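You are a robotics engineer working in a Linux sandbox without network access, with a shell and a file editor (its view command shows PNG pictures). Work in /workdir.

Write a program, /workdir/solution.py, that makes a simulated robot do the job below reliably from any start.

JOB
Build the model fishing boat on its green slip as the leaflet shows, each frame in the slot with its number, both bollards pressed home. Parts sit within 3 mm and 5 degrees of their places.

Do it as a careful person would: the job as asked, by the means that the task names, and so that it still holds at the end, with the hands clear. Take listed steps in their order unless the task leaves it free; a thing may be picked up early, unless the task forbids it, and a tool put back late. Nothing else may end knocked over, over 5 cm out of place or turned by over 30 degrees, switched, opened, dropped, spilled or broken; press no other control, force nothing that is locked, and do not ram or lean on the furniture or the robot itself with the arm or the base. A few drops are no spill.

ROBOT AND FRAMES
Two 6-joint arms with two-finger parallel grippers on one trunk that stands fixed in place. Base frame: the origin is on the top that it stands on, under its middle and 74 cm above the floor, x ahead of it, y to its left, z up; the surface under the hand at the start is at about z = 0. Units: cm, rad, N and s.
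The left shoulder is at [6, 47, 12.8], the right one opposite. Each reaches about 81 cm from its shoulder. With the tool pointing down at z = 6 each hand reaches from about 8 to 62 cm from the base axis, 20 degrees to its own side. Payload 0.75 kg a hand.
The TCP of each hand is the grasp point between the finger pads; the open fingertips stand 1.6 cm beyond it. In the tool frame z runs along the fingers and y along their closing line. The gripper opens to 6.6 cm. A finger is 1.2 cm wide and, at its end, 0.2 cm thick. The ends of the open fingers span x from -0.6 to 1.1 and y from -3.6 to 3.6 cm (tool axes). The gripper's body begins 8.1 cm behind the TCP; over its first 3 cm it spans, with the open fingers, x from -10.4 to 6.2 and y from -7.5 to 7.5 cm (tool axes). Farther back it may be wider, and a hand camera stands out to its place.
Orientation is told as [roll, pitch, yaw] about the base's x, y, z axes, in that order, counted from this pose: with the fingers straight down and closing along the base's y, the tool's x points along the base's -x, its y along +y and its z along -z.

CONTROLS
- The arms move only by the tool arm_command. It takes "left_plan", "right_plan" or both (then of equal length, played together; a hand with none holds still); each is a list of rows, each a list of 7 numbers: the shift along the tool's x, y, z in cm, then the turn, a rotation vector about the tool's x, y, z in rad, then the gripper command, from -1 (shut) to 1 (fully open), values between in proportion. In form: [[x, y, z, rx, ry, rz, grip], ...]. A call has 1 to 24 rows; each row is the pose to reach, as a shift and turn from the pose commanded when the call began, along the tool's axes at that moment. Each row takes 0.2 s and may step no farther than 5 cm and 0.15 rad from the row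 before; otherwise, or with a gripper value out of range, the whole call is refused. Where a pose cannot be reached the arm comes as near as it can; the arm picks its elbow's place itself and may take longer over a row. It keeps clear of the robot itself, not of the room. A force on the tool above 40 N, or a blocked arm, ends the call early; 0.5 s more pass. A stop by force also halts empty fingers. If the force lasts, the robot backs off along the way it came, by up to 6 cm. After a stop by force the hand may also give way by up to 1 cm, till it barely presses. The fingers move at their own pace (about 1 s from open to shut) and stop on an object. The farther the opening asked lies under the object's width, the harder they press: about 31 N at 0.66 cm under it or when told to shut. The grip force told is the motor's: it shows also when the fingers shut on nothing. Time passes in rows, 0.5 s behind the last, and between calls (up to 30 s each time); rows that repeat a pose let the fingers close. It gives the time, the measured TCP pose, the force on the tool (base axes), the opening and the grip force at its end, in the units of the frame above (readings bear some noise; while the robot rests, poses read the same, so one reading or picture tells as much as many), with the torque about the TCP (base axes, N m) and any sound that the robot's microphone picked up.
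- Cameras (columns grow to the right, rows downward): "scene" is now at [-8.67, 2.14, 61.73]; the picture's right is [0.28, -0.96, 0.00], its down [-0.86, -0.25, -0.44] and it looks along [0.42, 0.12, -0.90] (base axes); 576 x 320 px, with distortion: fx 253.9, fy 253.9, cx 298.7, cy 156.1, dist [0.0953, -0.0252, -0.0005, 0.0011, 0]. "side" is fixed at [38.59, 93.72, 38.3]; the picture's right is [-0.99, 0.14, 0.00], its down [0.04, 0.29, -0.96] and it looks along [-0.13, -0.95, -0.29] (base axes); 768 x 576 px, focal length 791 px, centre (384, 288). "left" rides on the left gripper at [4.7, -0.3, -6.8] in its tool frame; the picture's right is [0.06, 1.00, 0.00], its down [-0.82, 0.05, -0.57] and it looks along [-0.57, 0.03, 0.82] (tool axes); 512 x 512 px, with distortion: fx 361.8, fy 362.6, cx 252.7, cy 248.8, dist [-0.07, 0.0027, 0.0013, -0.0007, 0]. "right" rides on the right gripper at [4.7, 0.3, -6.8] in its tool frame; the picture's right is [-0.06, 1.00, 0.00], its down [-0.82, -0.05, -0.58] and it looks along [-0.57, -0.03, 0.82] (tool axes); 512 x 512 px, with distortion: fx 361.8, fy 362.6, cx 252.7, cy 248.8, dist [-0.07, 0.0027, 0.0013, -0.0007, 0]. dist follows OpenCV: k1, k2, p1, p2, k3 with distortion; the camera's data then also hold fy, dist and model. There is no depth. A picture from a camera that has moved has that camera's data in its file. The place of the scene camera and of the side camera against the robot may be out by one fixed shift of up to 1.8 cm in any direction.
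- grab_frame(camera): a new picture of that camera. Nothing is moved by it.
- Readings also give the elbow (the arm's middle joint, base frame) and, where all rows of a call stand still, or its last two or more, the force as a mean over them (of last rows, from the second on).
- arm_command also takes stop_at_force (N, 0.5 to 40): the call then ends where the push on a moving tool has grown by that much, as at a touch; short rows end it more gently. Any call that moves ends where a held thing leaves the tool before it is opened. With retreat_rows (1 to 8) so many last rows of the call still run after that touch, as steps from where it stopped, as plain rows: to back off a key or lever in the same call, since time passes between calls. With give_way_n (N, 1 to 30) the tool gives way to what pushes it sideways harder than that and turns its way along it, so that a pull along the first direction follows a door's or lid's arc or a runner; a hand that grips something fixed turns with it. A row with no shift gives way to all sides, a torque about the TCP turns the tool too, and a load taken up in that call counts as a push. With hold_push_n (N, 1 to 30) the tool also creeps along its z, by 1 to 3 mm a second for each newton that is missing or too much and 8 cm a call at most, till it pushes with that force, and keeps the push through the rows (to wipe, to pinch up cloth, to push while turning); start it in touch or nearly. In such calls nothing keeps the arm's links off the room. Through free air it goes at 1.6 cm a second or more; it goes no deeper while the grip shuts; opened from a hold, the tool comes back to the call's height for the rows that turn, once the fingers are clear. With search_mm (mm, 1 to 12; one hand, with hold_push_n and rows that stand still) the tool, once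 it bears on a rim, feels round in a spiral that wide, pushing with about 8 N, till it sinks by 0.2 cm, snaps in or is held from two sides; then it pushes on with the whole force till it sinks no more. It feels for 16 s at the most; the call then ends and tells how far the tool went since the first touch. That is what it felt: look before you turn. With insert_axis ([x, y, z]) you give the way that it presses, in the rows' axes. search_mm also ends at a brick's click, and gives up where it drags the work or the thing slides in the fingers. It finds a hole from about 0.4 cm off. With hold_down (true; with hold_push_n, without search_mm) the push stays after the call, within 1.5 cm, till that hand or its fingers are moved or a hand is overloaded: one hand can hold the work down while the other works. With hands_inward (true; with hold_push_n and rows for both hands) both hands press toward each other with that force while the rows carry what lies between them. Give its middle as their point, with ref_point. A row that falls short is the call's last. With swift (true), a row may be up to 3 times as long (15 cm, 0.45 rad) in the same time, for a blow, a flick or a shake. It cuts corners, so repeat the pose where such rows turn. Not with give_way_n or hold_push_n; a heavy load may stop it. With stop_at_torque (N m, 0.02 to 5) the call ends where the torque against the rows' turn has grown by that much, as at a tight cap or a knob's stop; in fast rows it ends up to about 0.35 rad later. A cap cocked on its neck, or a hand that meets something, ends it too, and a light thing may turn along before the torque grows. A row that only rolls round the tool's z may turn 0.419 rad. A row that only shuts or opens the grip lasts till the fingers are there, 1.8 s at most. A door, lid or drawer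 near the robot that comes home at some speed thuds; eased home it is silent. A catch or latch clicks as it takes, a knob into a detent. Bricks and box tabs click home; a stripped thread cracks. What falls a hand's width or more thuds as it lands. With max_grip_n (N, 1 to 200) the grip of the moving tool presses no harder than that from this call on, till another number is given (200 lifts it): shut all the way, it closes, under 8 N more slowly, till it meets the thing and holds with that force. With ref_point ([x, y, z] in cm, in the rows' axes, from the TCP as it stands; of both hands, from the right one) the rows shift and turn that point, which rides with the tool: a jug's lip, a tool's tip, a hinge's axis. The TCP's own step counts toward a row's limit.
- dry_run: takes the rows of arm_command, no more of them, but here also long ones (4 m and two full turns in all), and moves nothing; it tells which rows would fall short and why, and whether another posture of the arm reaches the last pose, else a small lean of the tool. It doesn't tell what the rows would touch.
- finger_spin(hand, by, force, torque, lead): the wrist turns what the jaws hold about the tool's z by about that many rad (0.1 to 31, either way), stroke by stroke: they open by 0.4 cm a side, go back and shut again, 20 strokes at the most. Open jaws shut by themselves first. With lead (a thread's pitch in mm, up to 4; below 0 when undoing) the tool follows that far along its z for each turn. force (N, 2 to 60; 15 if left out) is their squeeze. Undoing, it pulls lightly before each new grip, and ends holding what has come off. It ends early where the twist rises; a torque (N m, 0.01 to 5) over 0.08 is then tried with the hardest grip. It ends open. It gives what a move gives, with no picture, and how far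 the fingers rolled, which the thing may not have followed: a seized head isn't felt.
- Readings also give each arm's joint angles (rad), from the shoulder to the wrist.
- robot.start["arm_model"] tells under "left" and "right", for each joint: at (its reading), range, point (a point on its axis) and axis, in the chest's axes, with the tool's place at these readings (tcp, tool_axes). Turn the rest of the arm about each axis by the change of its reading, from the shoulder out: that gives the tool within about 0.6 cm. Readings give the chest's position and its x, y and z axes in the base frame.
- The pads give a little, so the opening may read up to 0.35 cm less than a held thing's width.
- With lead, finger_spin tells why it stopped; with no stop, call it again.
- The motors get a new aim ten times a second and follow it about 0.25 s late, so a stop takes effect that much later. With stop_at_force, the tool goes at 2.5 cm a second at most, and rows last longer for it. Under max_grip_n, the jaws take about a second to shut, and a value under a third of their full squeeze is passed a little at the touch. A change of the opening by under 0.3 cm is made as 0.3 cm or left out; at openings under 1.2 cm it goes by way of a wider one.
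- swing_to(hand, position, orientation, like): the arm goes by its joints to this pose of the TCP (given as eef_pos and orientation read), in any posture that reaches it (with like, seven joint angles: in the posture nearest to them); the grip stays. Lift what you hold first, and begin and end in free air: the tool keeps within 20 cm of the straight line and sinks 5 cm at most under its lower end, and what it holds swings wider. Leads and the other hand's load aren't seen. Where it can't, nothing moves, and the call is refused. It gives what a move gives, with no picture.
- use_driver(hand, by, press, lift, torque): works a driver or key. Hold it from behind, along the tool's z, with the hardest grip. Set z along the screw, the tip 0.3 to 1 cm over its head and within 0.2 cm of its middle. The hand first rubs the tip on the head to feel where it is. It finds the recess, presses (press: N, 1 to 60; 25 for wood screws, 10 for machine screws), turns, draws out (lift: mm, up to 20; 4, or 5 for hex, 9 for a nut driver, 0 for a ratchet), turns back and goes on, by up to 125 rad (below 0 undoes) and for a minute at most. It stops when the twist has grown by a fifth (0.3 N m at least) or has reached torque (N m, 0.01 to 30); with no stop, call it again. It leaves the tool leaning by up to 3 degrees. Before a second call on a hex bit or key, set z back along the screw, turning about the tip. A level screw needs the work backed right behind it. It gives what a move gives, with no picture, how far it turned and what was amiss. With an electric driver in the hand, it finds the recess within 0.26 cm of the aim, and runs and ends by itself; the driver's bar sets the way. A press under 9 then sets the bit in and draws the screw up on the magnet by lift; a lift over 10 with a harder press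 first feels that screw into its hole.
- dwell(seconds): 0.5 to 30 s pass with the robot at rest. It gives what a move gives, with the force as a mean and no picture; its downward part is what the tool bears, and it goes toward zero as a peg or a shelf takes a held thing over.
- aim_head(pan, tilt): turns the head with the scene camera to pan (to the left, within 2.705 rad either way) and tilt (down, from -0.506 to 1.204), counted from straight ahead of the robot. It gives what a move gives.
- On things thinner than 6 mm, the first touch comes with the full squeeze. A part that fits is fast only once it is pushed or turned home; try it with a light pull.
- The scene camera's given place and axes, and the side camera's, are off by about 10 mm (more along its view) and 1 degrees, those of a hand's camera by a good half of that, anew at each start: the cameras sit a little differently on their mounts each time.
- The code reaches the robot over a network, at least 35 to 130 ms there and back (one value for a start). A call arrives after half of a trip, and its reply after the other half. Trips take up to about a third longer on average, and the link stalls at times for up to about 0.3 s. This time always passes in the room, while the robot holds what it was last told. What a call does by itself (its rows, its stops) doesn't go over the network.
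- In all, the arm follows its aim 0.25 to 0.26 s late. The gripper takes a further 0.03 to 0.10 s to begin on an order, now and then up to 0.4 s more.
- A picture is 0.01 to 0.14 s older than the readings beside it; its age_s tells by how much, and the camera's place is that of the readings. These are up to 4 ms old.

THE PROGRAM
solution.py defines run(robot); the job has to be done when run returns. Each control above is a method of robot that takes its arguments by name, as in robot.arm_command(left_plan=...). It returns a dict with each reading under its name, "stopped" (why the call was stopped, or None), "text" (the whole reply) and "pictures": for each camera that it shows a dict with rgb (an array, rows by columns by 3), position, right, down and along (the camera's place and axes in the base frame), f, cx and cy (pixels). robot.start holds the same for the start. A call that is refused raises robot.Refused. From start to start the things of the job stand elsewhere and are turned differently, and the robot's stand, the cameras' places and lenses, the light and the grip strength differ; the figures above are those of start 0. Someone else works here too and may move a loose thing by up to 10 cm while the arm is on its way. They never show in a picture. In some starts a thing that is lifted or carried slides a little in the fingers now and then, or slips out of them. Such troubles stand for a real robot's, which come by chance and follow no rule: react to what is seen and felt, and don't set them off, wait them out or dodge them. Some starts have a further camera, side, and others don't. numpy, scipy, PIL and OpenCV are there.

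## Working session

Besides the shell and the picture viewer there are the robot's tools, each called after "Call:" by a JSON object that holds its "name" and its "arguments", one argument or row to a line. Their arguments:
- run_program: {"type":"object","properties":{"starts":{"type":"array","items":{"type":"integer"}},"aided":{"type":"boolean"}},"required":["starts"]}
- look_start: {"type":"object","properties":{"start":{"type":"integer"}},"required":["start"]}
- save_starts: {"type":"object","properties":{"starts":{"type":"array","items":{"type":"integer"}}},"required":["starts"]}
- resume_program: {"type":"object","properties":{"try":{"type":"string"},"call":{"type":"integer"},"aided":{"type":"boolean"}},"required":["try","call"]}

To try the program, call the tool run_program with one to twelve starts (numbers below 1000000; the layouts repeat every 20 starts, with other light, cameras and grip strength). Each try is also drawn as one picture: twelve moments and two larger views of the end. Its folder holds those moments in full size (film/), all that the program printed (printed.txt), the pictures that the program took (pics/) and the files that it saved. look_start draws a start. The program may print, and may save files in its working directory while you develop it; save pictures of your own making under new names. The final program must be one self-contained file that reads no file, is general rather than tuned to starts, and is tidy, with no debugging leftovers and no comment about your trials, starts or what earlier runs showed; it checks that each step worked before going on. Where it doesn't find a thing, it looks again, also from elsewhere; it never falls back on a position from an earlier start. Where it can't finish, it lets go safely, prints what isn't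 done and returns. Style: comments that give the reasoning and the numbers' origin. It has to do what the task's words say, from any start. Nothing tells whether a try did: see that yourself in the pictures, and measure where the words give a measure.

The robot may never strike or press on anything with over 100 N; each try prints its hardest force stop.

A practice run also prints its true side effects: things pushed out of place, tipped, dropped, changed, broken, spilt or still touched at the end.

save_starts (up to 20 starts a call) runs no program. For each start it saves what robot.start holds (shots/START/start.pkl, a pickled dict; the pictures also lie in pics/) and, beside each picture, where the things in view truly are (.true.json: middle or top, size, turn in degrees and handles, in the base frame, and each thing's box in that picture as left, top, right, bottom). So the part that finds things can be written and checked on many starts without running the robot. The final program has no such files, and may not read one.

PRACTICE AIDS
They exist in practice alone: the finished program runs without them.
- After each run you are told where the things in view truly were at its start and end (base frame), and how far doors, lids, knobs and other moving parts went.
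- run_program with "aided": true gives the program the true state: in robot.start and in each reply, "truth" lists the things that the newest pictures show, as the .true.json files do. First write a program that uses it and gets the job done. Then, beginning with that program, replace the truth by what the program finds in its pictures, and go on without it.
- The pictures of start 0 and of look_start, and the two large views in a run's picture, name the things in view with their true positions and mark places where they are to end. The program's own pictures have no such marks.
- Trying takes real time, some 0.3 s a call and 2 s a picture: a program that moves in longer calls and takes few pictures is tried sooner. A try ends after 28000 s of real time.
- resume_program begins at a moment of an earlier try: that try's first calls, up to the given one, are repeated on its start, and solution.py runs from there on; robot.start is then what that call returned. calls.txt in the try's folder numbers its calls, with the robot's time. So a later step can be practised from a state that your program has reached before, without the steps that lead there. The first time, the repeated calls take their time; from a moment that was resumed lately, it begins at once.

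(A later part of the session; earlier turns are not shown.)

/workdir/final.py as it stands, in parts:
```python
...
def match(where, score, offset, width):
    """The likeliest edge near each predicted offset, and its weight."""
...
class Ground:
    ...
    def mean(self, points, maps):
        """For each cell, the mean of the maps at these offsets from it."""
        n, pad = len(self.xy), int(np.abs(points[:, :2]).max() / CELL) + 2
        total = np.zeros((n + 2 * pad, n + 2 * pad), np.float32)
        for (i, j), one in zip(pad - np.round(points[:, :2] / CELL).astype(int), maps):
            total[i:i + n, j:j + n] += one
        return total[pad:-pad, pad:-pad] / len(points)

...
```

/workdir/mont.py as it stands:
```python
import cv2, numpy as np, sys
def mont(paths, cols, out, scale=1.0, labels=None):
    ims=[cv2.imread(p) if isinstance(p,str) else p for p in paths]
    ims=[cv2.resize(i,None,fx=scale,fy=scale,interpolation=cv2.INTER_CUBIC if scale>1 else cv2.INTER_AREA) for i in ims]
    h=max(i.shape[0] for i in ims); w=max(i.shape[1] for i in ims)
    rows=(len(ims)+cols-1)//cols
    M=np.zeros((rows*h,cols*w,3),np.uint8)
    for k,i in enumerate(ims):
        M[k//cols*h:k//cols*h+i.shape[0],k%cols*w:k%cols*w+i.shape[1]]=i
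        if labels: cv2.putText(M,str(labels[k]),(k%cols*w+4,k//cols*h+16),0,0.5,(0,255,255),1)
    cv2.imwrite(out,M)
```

View /workdir/v/end0.png

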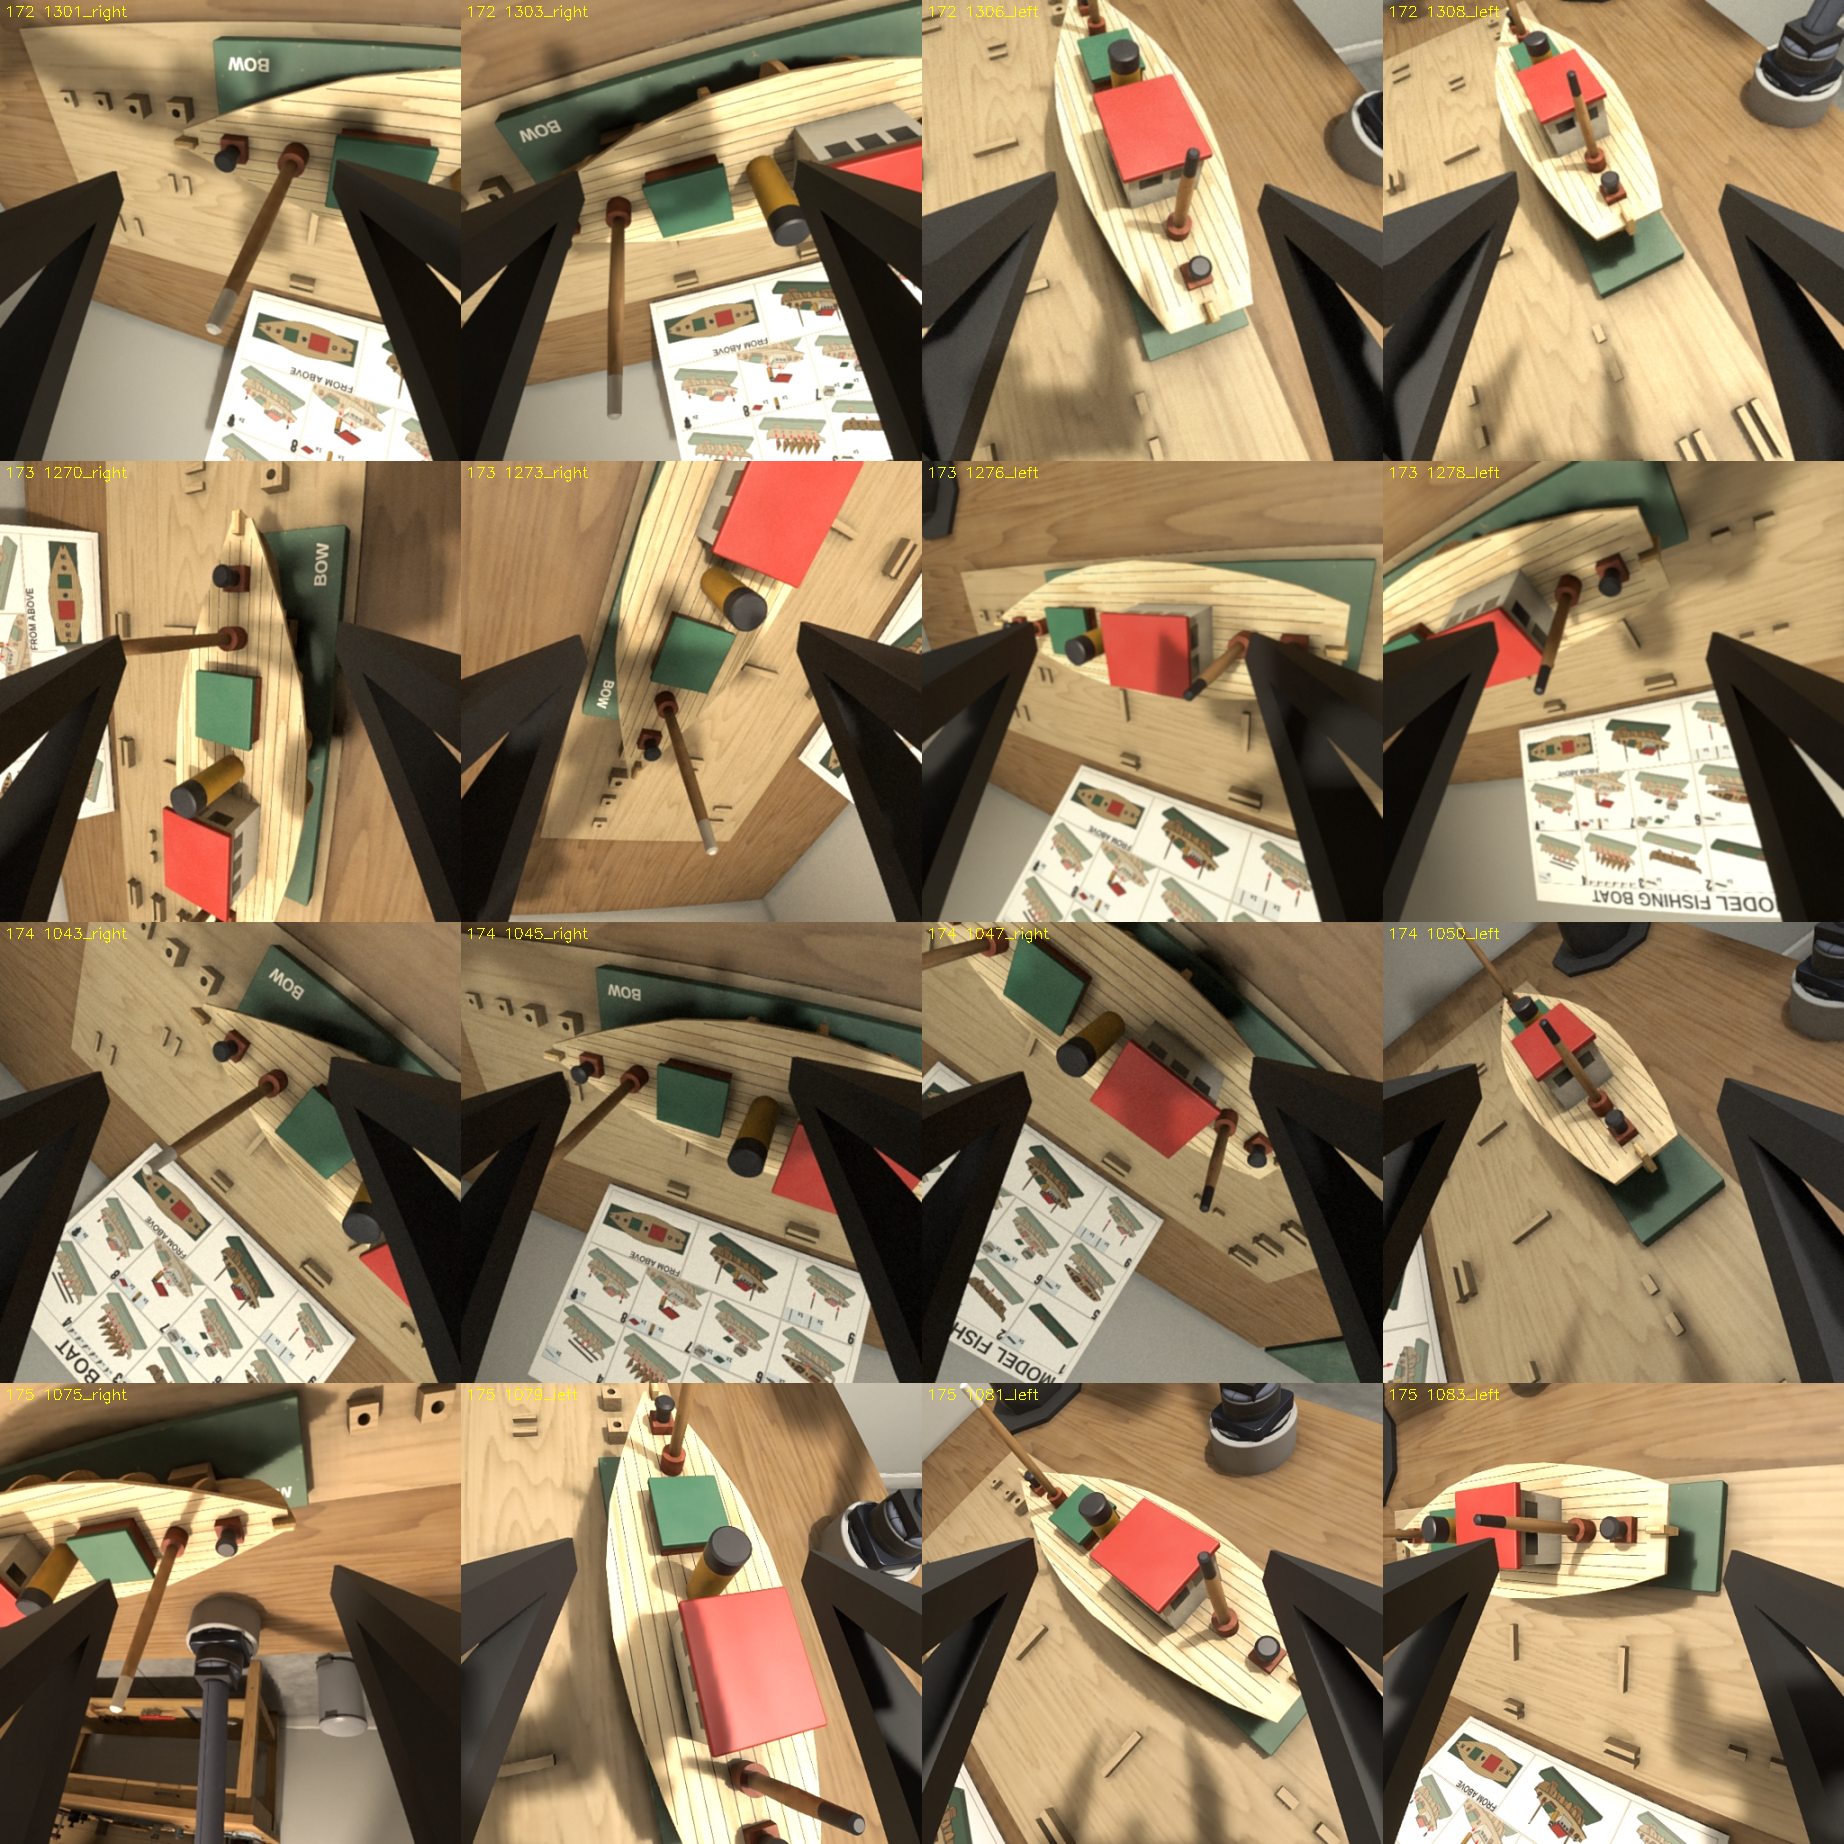

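View /workdir/v/end1.png

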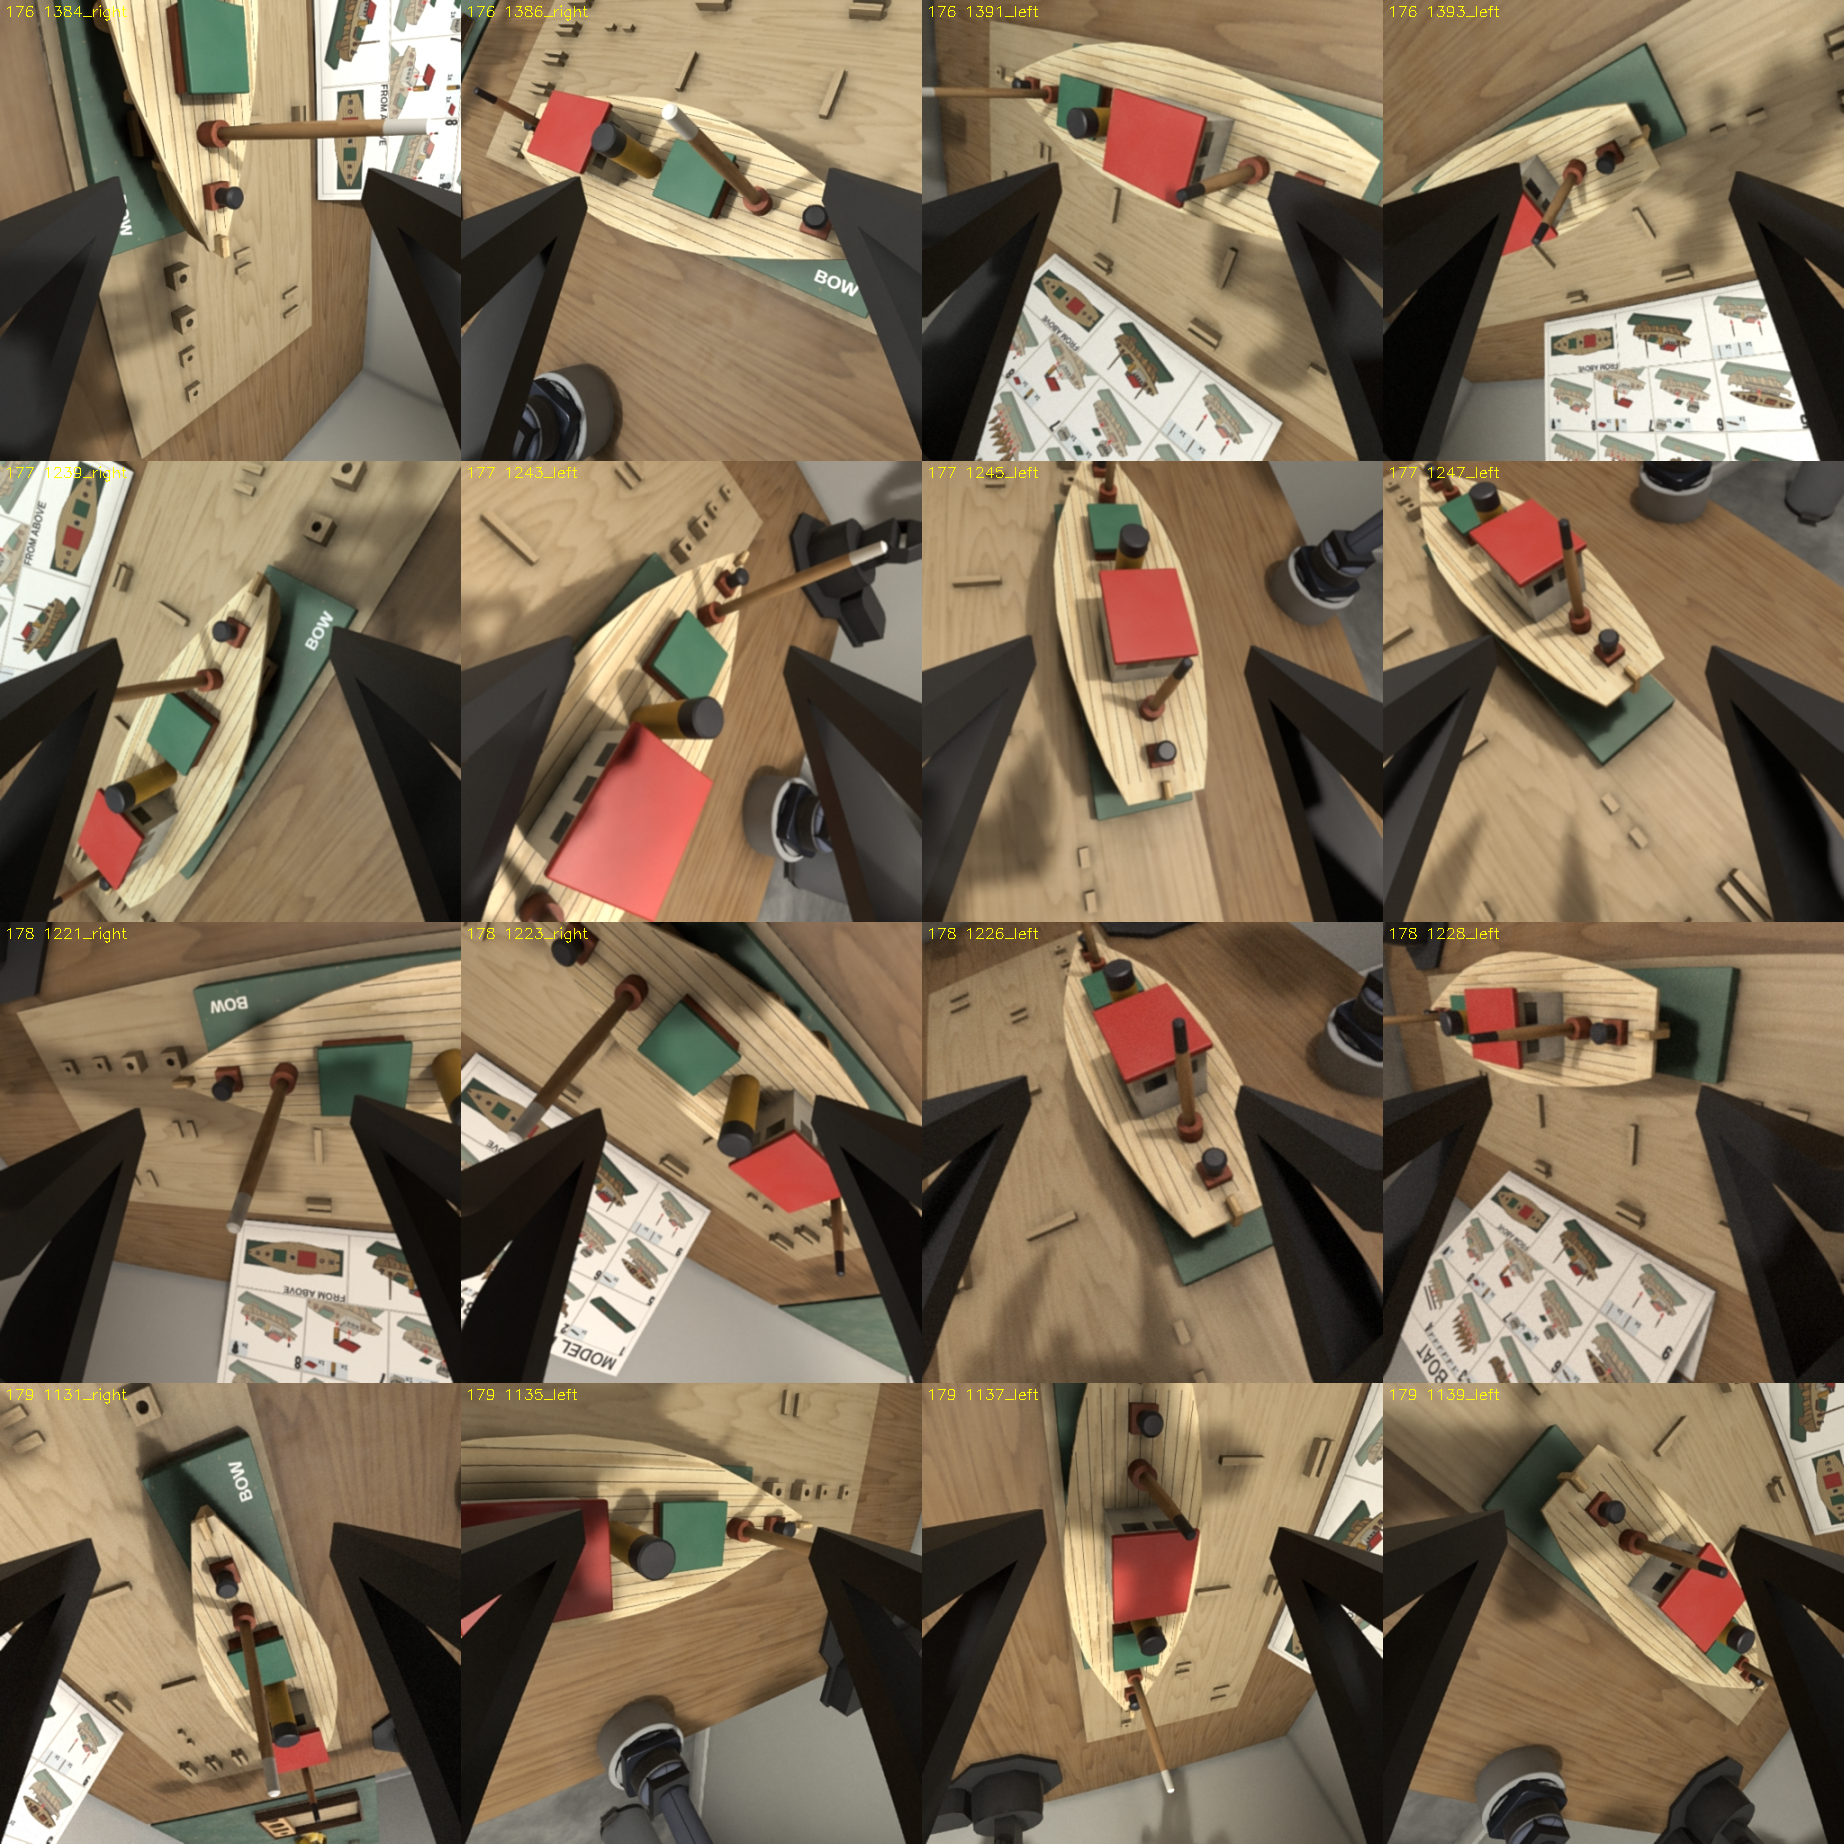

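View /workdir/v/end2.png

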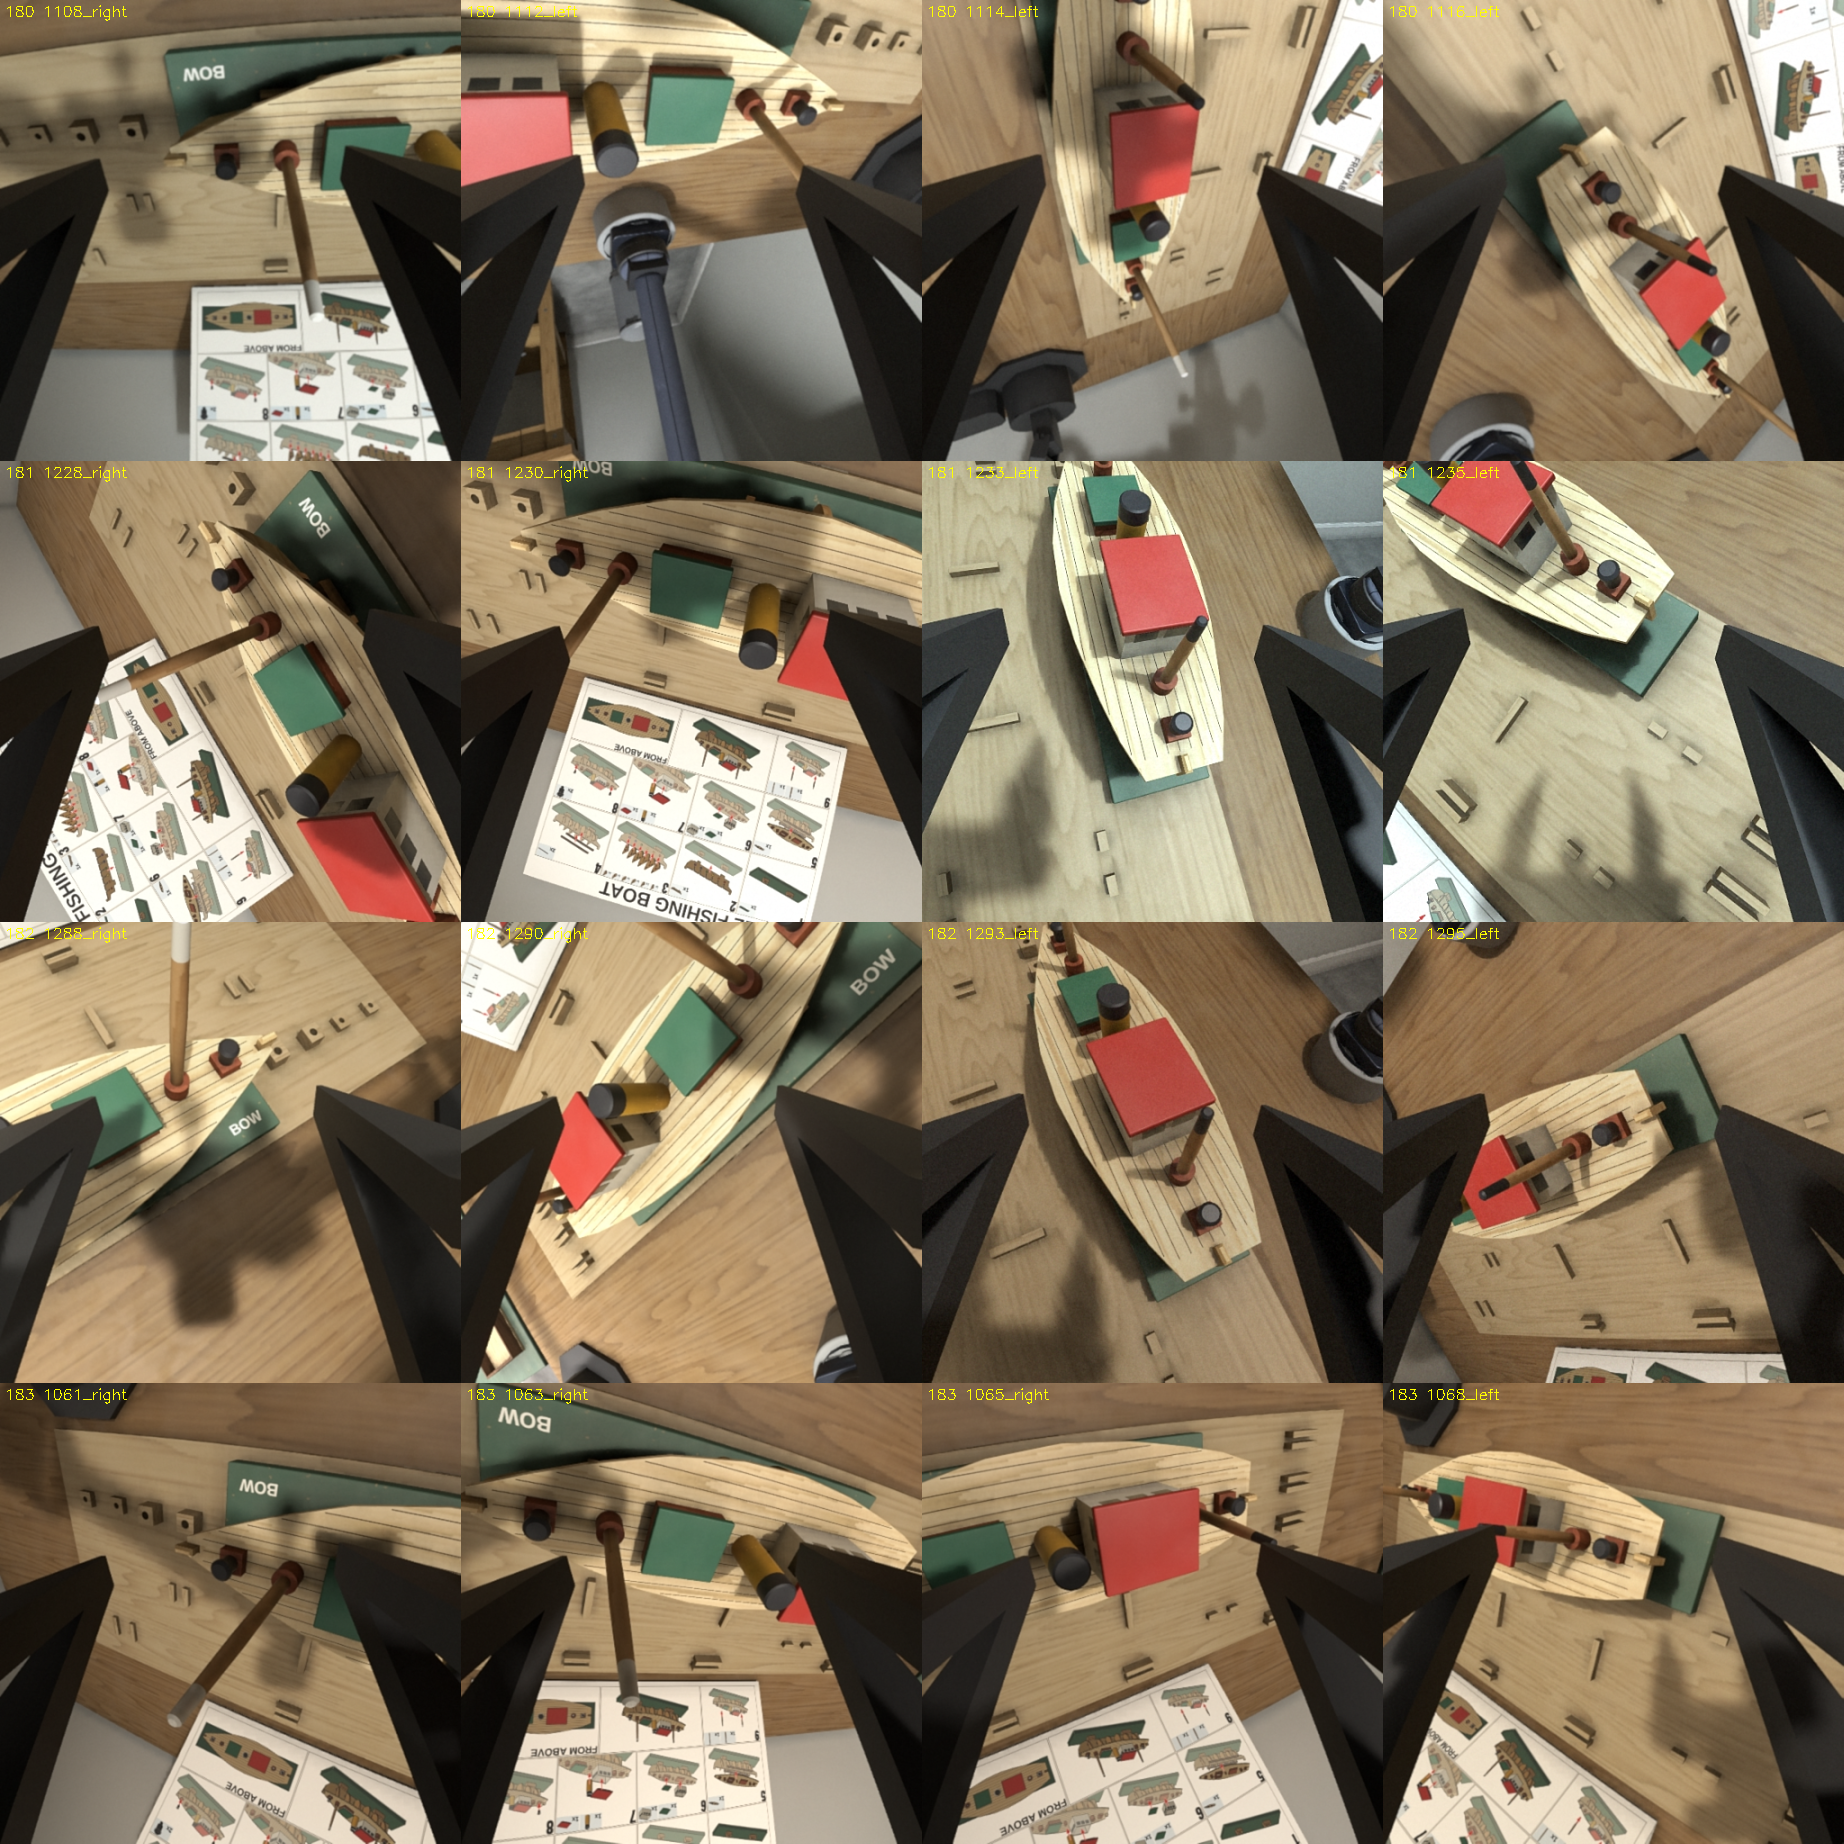

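```bash
cd /workdir && head -5 runs/049_start173/calls.txt | cut -c1-200; for s in $(seq 172 183); do echo "== $s dwell:" $(grep -c dwell runs/049_start$s/calls.txt) $(grep dwell runs/049_start$s/calls.txt | cut -c1-40 | tr '\n' ';'); done; grep -n "slip" src/kit.py | head -20; grep -n "def jog" -A12 src/belief.py; grep -n "JOINTS" -A22 src/kit.py | head -60
```

```text
1 1.6 s swing_to
2 3.4 s swing_to
3 4.6 s aim_head
4 4.7 s grab_frame
5 10.9 s arm_command
== 172 dwell: 2 122 253.3 s dwell;725 1204.1 s dwell;
== 173 dwell: 0
== 174 dwell: 0
== 175 dwell: 0
== 176 dwell: 0
== 177 dwell: 0
== 178 dwell: 0
== 179 dwell: 0
== 180 dwell: 0
== 181 dwell: 0
== 182 dwell: 0
== 183 dwell: 0
5:# Places are in the board's frame: origin on the table under the slip's middle, x toward the leaflet, y aft.
9:FLATS = (((10.5, 0), (31.95, 83.95), BOARD_TOP), ((0, 0), (8.94, 35.92), 2.87))     # the board and the slip
22:def slip_mesh():
23:    """The green slip, which lies loose on the board, with the two blocks that take the keel's tabs."""
25:    m = Mesh().box(*middle, *size, BOARD_TOP, top, 'slip')
138:    meshes = {'board': board_mesh(), 'slip': slip_mesh(), 'keel': keel_mesh(), 'deck': deck_mesh(),
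90:    def jog(self, scale):
91-        """The boat may have been pushed by about scale (cm): the slip slides, the keel rolls by up to 1.5 degrees."""
92-        self.loosen('slip', (scale, scale, 0), (0, 0, 0.07 * scale))
93-        if 'keel' in self.fast:
94-            self.loosen('keel', 0, EY * min(0.15 * scale, 0.015), self.pose('keel'))
95-
96-    def fade(self, name, keep, sigma):
97-        """Forgets all but a share of what is known of a quantity that wanders by sigma about zero."""
98-        k = self.at[name]
99-        keep = np.broadcast_to(keep, self.value[name].shape)
100-        self.value[name] = self.value[name] * keep
101-        self.cov[k] *= keep[:, None]
102-        self.cov[:, k] *= keep
```

View /workdir/runs/049_start173/film.png

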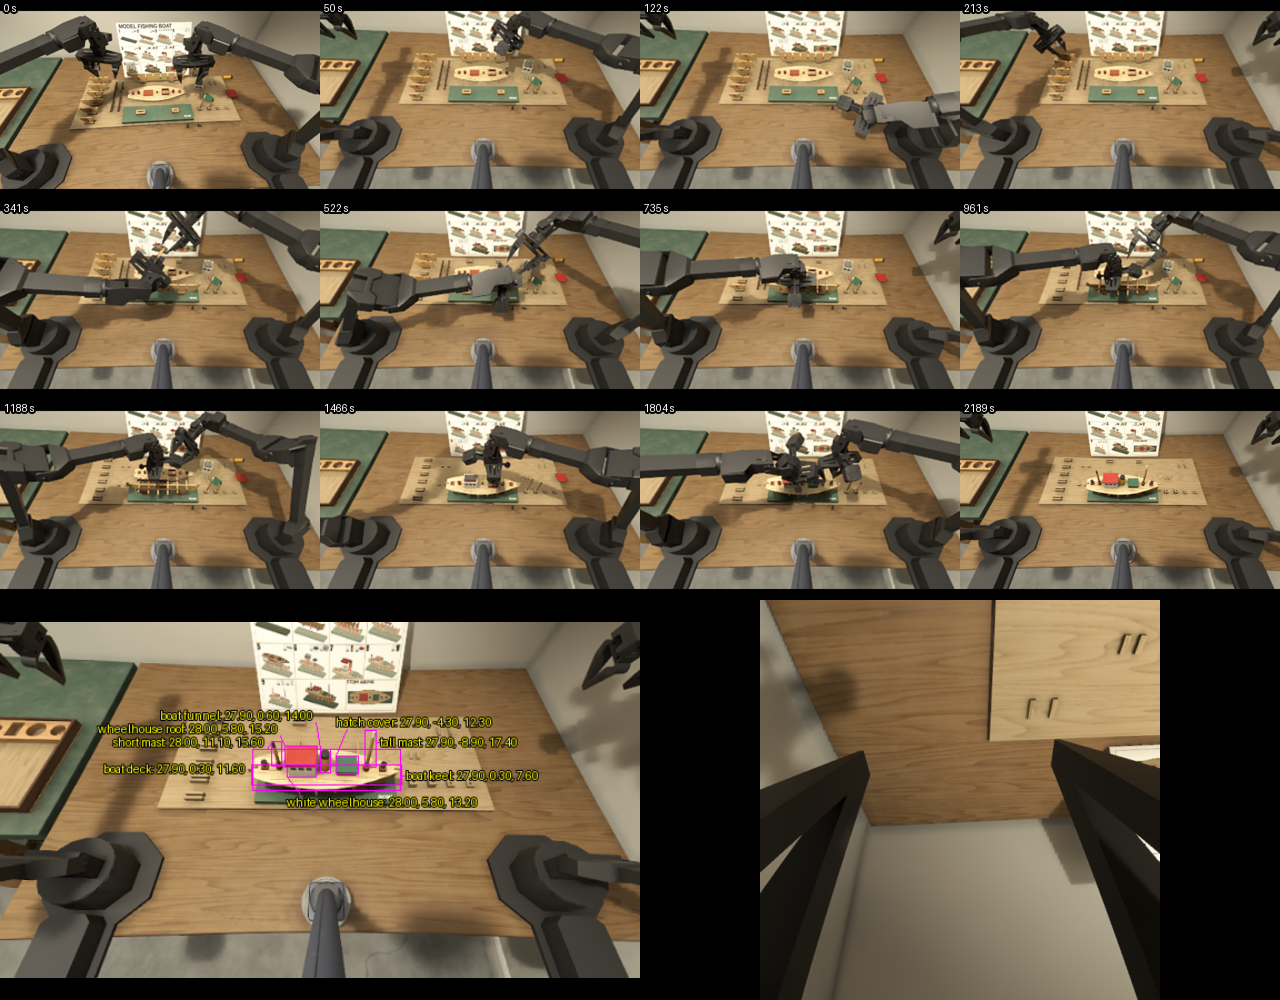

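```bash
cd /workdir && python - <<'EOF'
import cv2,glob,numpy as np
fs=sorted(glob.glob('runs/049_start173/film/*.png'))
ims=[cv2.imread(f) for f in fs]; print([ (f.split('/')[-1],i.shape) for f,i in zip(fs,ims)])
from mont import mont
crops=[i[120:180,190:360] for i in (ims[1],ims[3],ims[9],ims[11])]
mont(crops,2,'v/a.png',5,[f.split('/')[-1] for f in (fs[1],fs[3],fs[9],fs[11])])
EOF
for s in 173 174 178 180 182; do echo == $s; ls runs/049_start$s/pics | grep -v json | grep -E 'scene|side' | tr '\n' ' '; echo; awk '{c=$4; if(c=="swing_to"){n++} else {if(n>=2) printf "%d(%s):%d ", $1,$2,n; n=0}}' runs/049_start$s/calls.txt; echo; done
```

```text
[('00_0s.png', (400, 640, 3)), ('01_50s.png', (400, 640, 3)), ('02_122s.png', (400, 640, 3)), ('03_213s.png', (400, 640, 3)), ('04_341s.png', (400, 640, 3)), ('05_522s.png', (400, 640, 3)), ('06_735s.png', (400, 640, 3)), ('07_961s.png', (400, 640, 3)), ('08_1188s.png', (400, 640, 3)), ('09_1466s.png', (400, 640, 3)), ('10_1804s.png', (400, 640, 3)), ('11_2189s.png', (400, 640, 3))]
== 173
000_scene.png 000_side.png 004_scene.png 
3(4.6):2 85(224.7):2 
== 174
000_scene.png 000_side.png 004_scene.png 
3(5.0):2 890(1546.5):2 
== 178
000_scene.png 000_side.png 004_scene.png 
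3(4.8):2 844(1410.2):2 
== 180
000_scene.png 000_side.png 004_scene.png 
3(4.8):2 860(1394.6):2 
== 182
000_scene.png 000_side.png 004_scene.png 
3(4.6):2 1021(1866.6):2 
```

View /workdir/v/a.png

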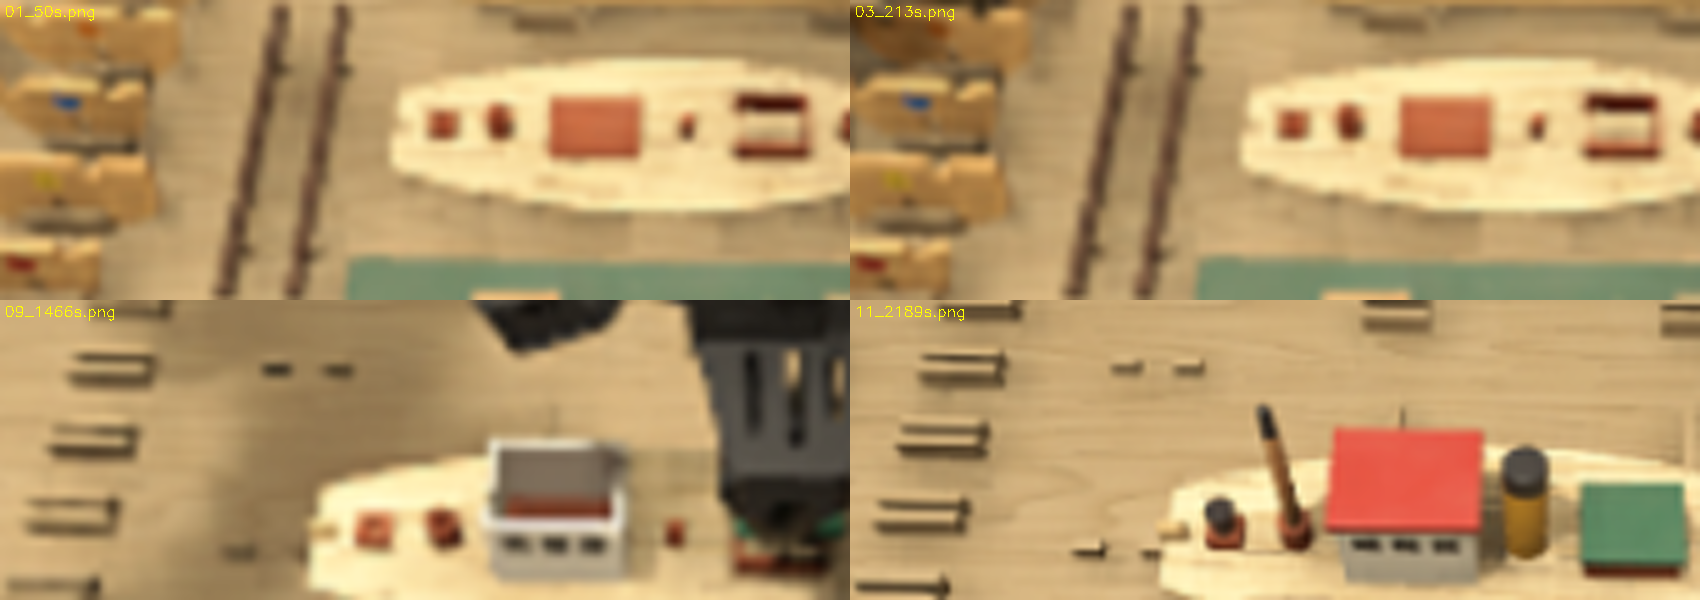

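```bash
cd /workdir && python - <<'EOF'
import cv2,glob,numpy as np,os,re
from mont import mont
for st in (173,172,181):
    fs=sorted(glob.glob(f'runs/049_start{st}/film/*.png'))
    out=[]
    for f in (fs[1],fs[-1]):
        im=cv2.imread(f).astype(float); g=im[...,1]-im[...,2]
        m=(g>5)[140:230,220:440]; rows=np.flatnonzero(m.sum(1)>110); r=rows[-4:-1]+140
        line=g[r].mean(0); lo,hi=np.median(line[215:235]),np.median(line[300:360])
        c=((line-lo)/(hi-lo)).clip(0,1); on=np.flatnonzero(c[220:440]>0.5)+220; a,b=on[0],on[-1]
        out.append((r.tolist(), round(a+3-c[a-3:a+3].sum(),2), round(b-3+c[b-3:b+4].sum(),2)))
    w=out[0][2]-out[0][1]
    print(st,out,'slip shift to the left, cm: %.2f'%(-(out[1][1]+out[1][2]-out[0][1]-out[0][2])/2*35.92/w))
fs=[];lab=[]
def pics(st): return sorted((int(re.match(r'\d+',os.path.basename(f)).group()),f) for f in glob.glob(f'runs/049_start{st}/pics/*.png') if 'scene' not in f and 'side' not in f)
for st,call in ((172,122),(173,85),(178,844),(180,860)):
    p=pics(st)
    # picture numbers run a little ahead of the call numbers
    k=len([l for l in open(f'runs/049_start{st}/calls.txt') if 'grab_frame' in l and int(l.split()[0])<call])-1
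    sel=p[k-3:k]+p[k+1:k+4:2]
    fs+=[x[1] for x in sel]; lab+=[f'{st} '+os.path.basename(x[1])[:-4] for x in sel]
mont(fs,5,'v/a.png',0.7,lab)
EOF
```

```text
173 [([200, 201, 202], np.float64(256.09), np.float64(398.91)), ([200, 201, 202], np.float64(254.1), np.float64(398.01))] slip shift to the left, cm: 0.36
172 [([205, 206, 207], np.float64(270.61), np.float64(429.75)), ([206, 207, 208], np.float64(270.46), np.float64(429.67))] slip shift to the left, cm: 0.03
181 [([202, 203, 204], np.float64(289.56), np.float64(431.03)), ([202, 203, 204], np.float64(288.86), np.float64(431.12))] slip shift to the left, cm: 0.08
```

View /workdir/v/a.png

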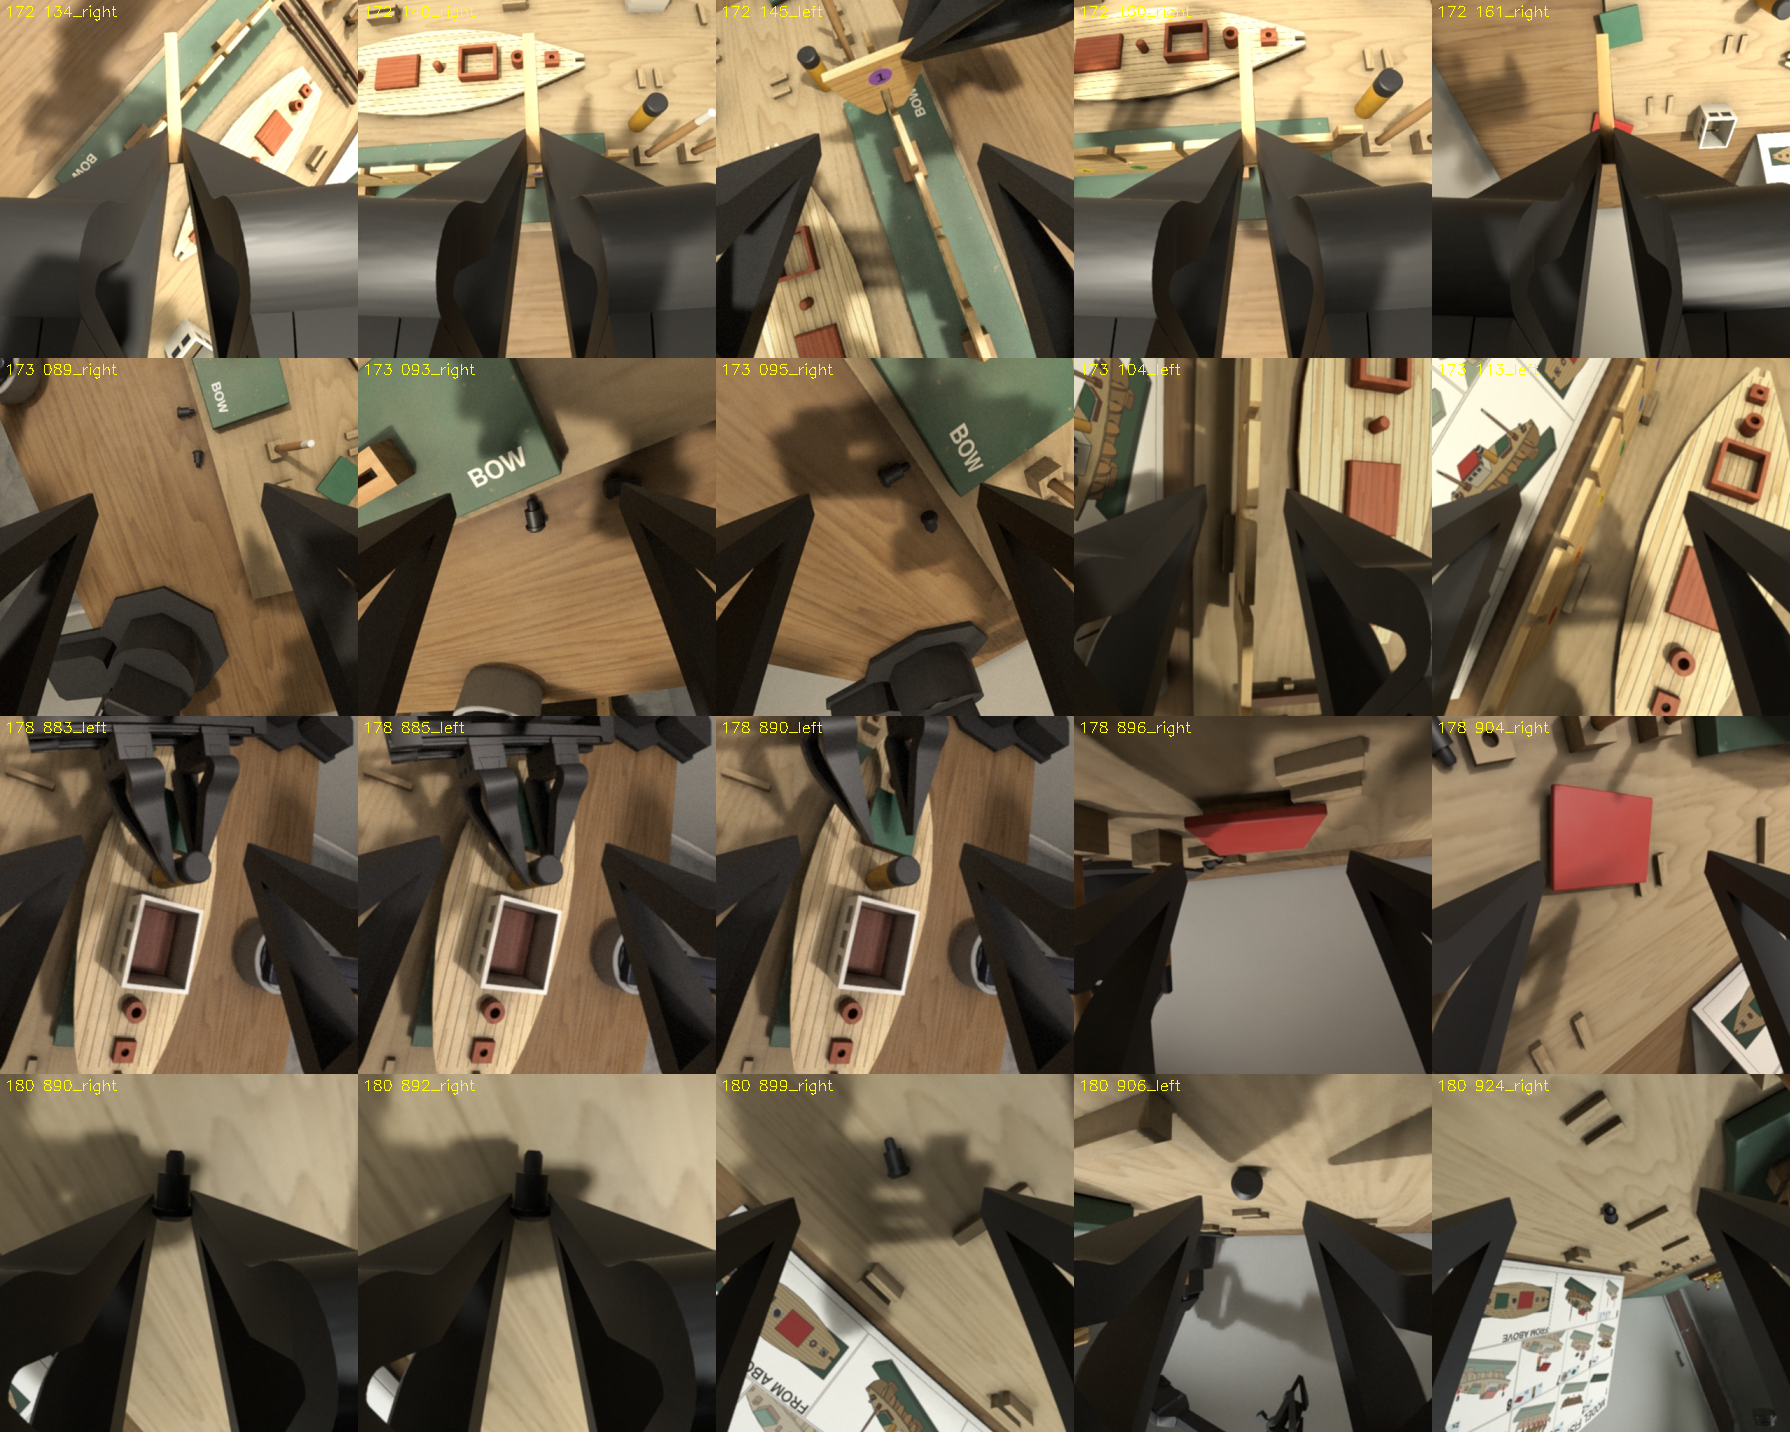

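```bash
cd /workdir && cmp solution.py runs/049_start183/solution.py && echo "same as the tried file"; grep -nE "^(import|from) " solution.py; grep -nEi "debug|truth|open\(|pickle|\.save|imwrite|/workdir|TODO|trial|earlier run|start [0-9]|practice" solution.py; echo ---; grep -nE "print\(" solution.py; echo ---; grep -nEi "(#|\"\"\").*\b(starts?|runs?|tries|tried|showed)\b" solution.py | cut -c1-170; echo; grep -l "left the fingers" runs/049_start*/printed.txt
```

```text
same as the tried file
5:from that where the parts lie and how the arms err. Each part is then taken by one hand and lowered into its seat
9:import copy
10:from contextlib import suppress
11:from functools import lru_cache
13:import cv2
14:import numpy as np
15:from scipy.linalg import block_diag
16:from scipy.spatial import cKDTree
17:from scipy.spatial.distance import cdist
18:from scipy.spatial.transform import Rotation as Rot
1518:        todo = np.min(gaps, 0) > -1.5
1521:            gaps.append(np.zeros(todo.shape))
1522:            gaps[-1][todo] = gap(tree, apply(frames[6][todo], balls[:, :3]), balls[:, 3], cap)
---
1663:                print(f'The {name} has left the fingers.')
2902:                print(f'{name}: {trouble}')
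2912:                print(f'Looking about: {trouble}')
2966:        print(f'Cannot go on: {trouble}')
2969:    print('Not done: ' + ', '.join(left) if left else 'The boat is built.')
---
91:# Lengths and joint ranges are those of robot.start["arm_model"]. The upper arm is cranked by CRANK rad.
951:        """The belief as it would be after a picture from joint angles q that showed just what is expected."""
1535:        """How far (cm) a part with these points can slide this way before it runs into something."""
1728:        """Makes good what friction has left of a move to T. The tries are few, since the fingers may be blocked."""
1942:    """Whether a picture showed enough of a body's edges, and showed them where they are believed to be."""
2712:            # If it is held up where it should fit, it is tried 0.7 mm to each side.
2891:        """Fits a part, and tries again after each mishap; tells whether it is in its place."""
```

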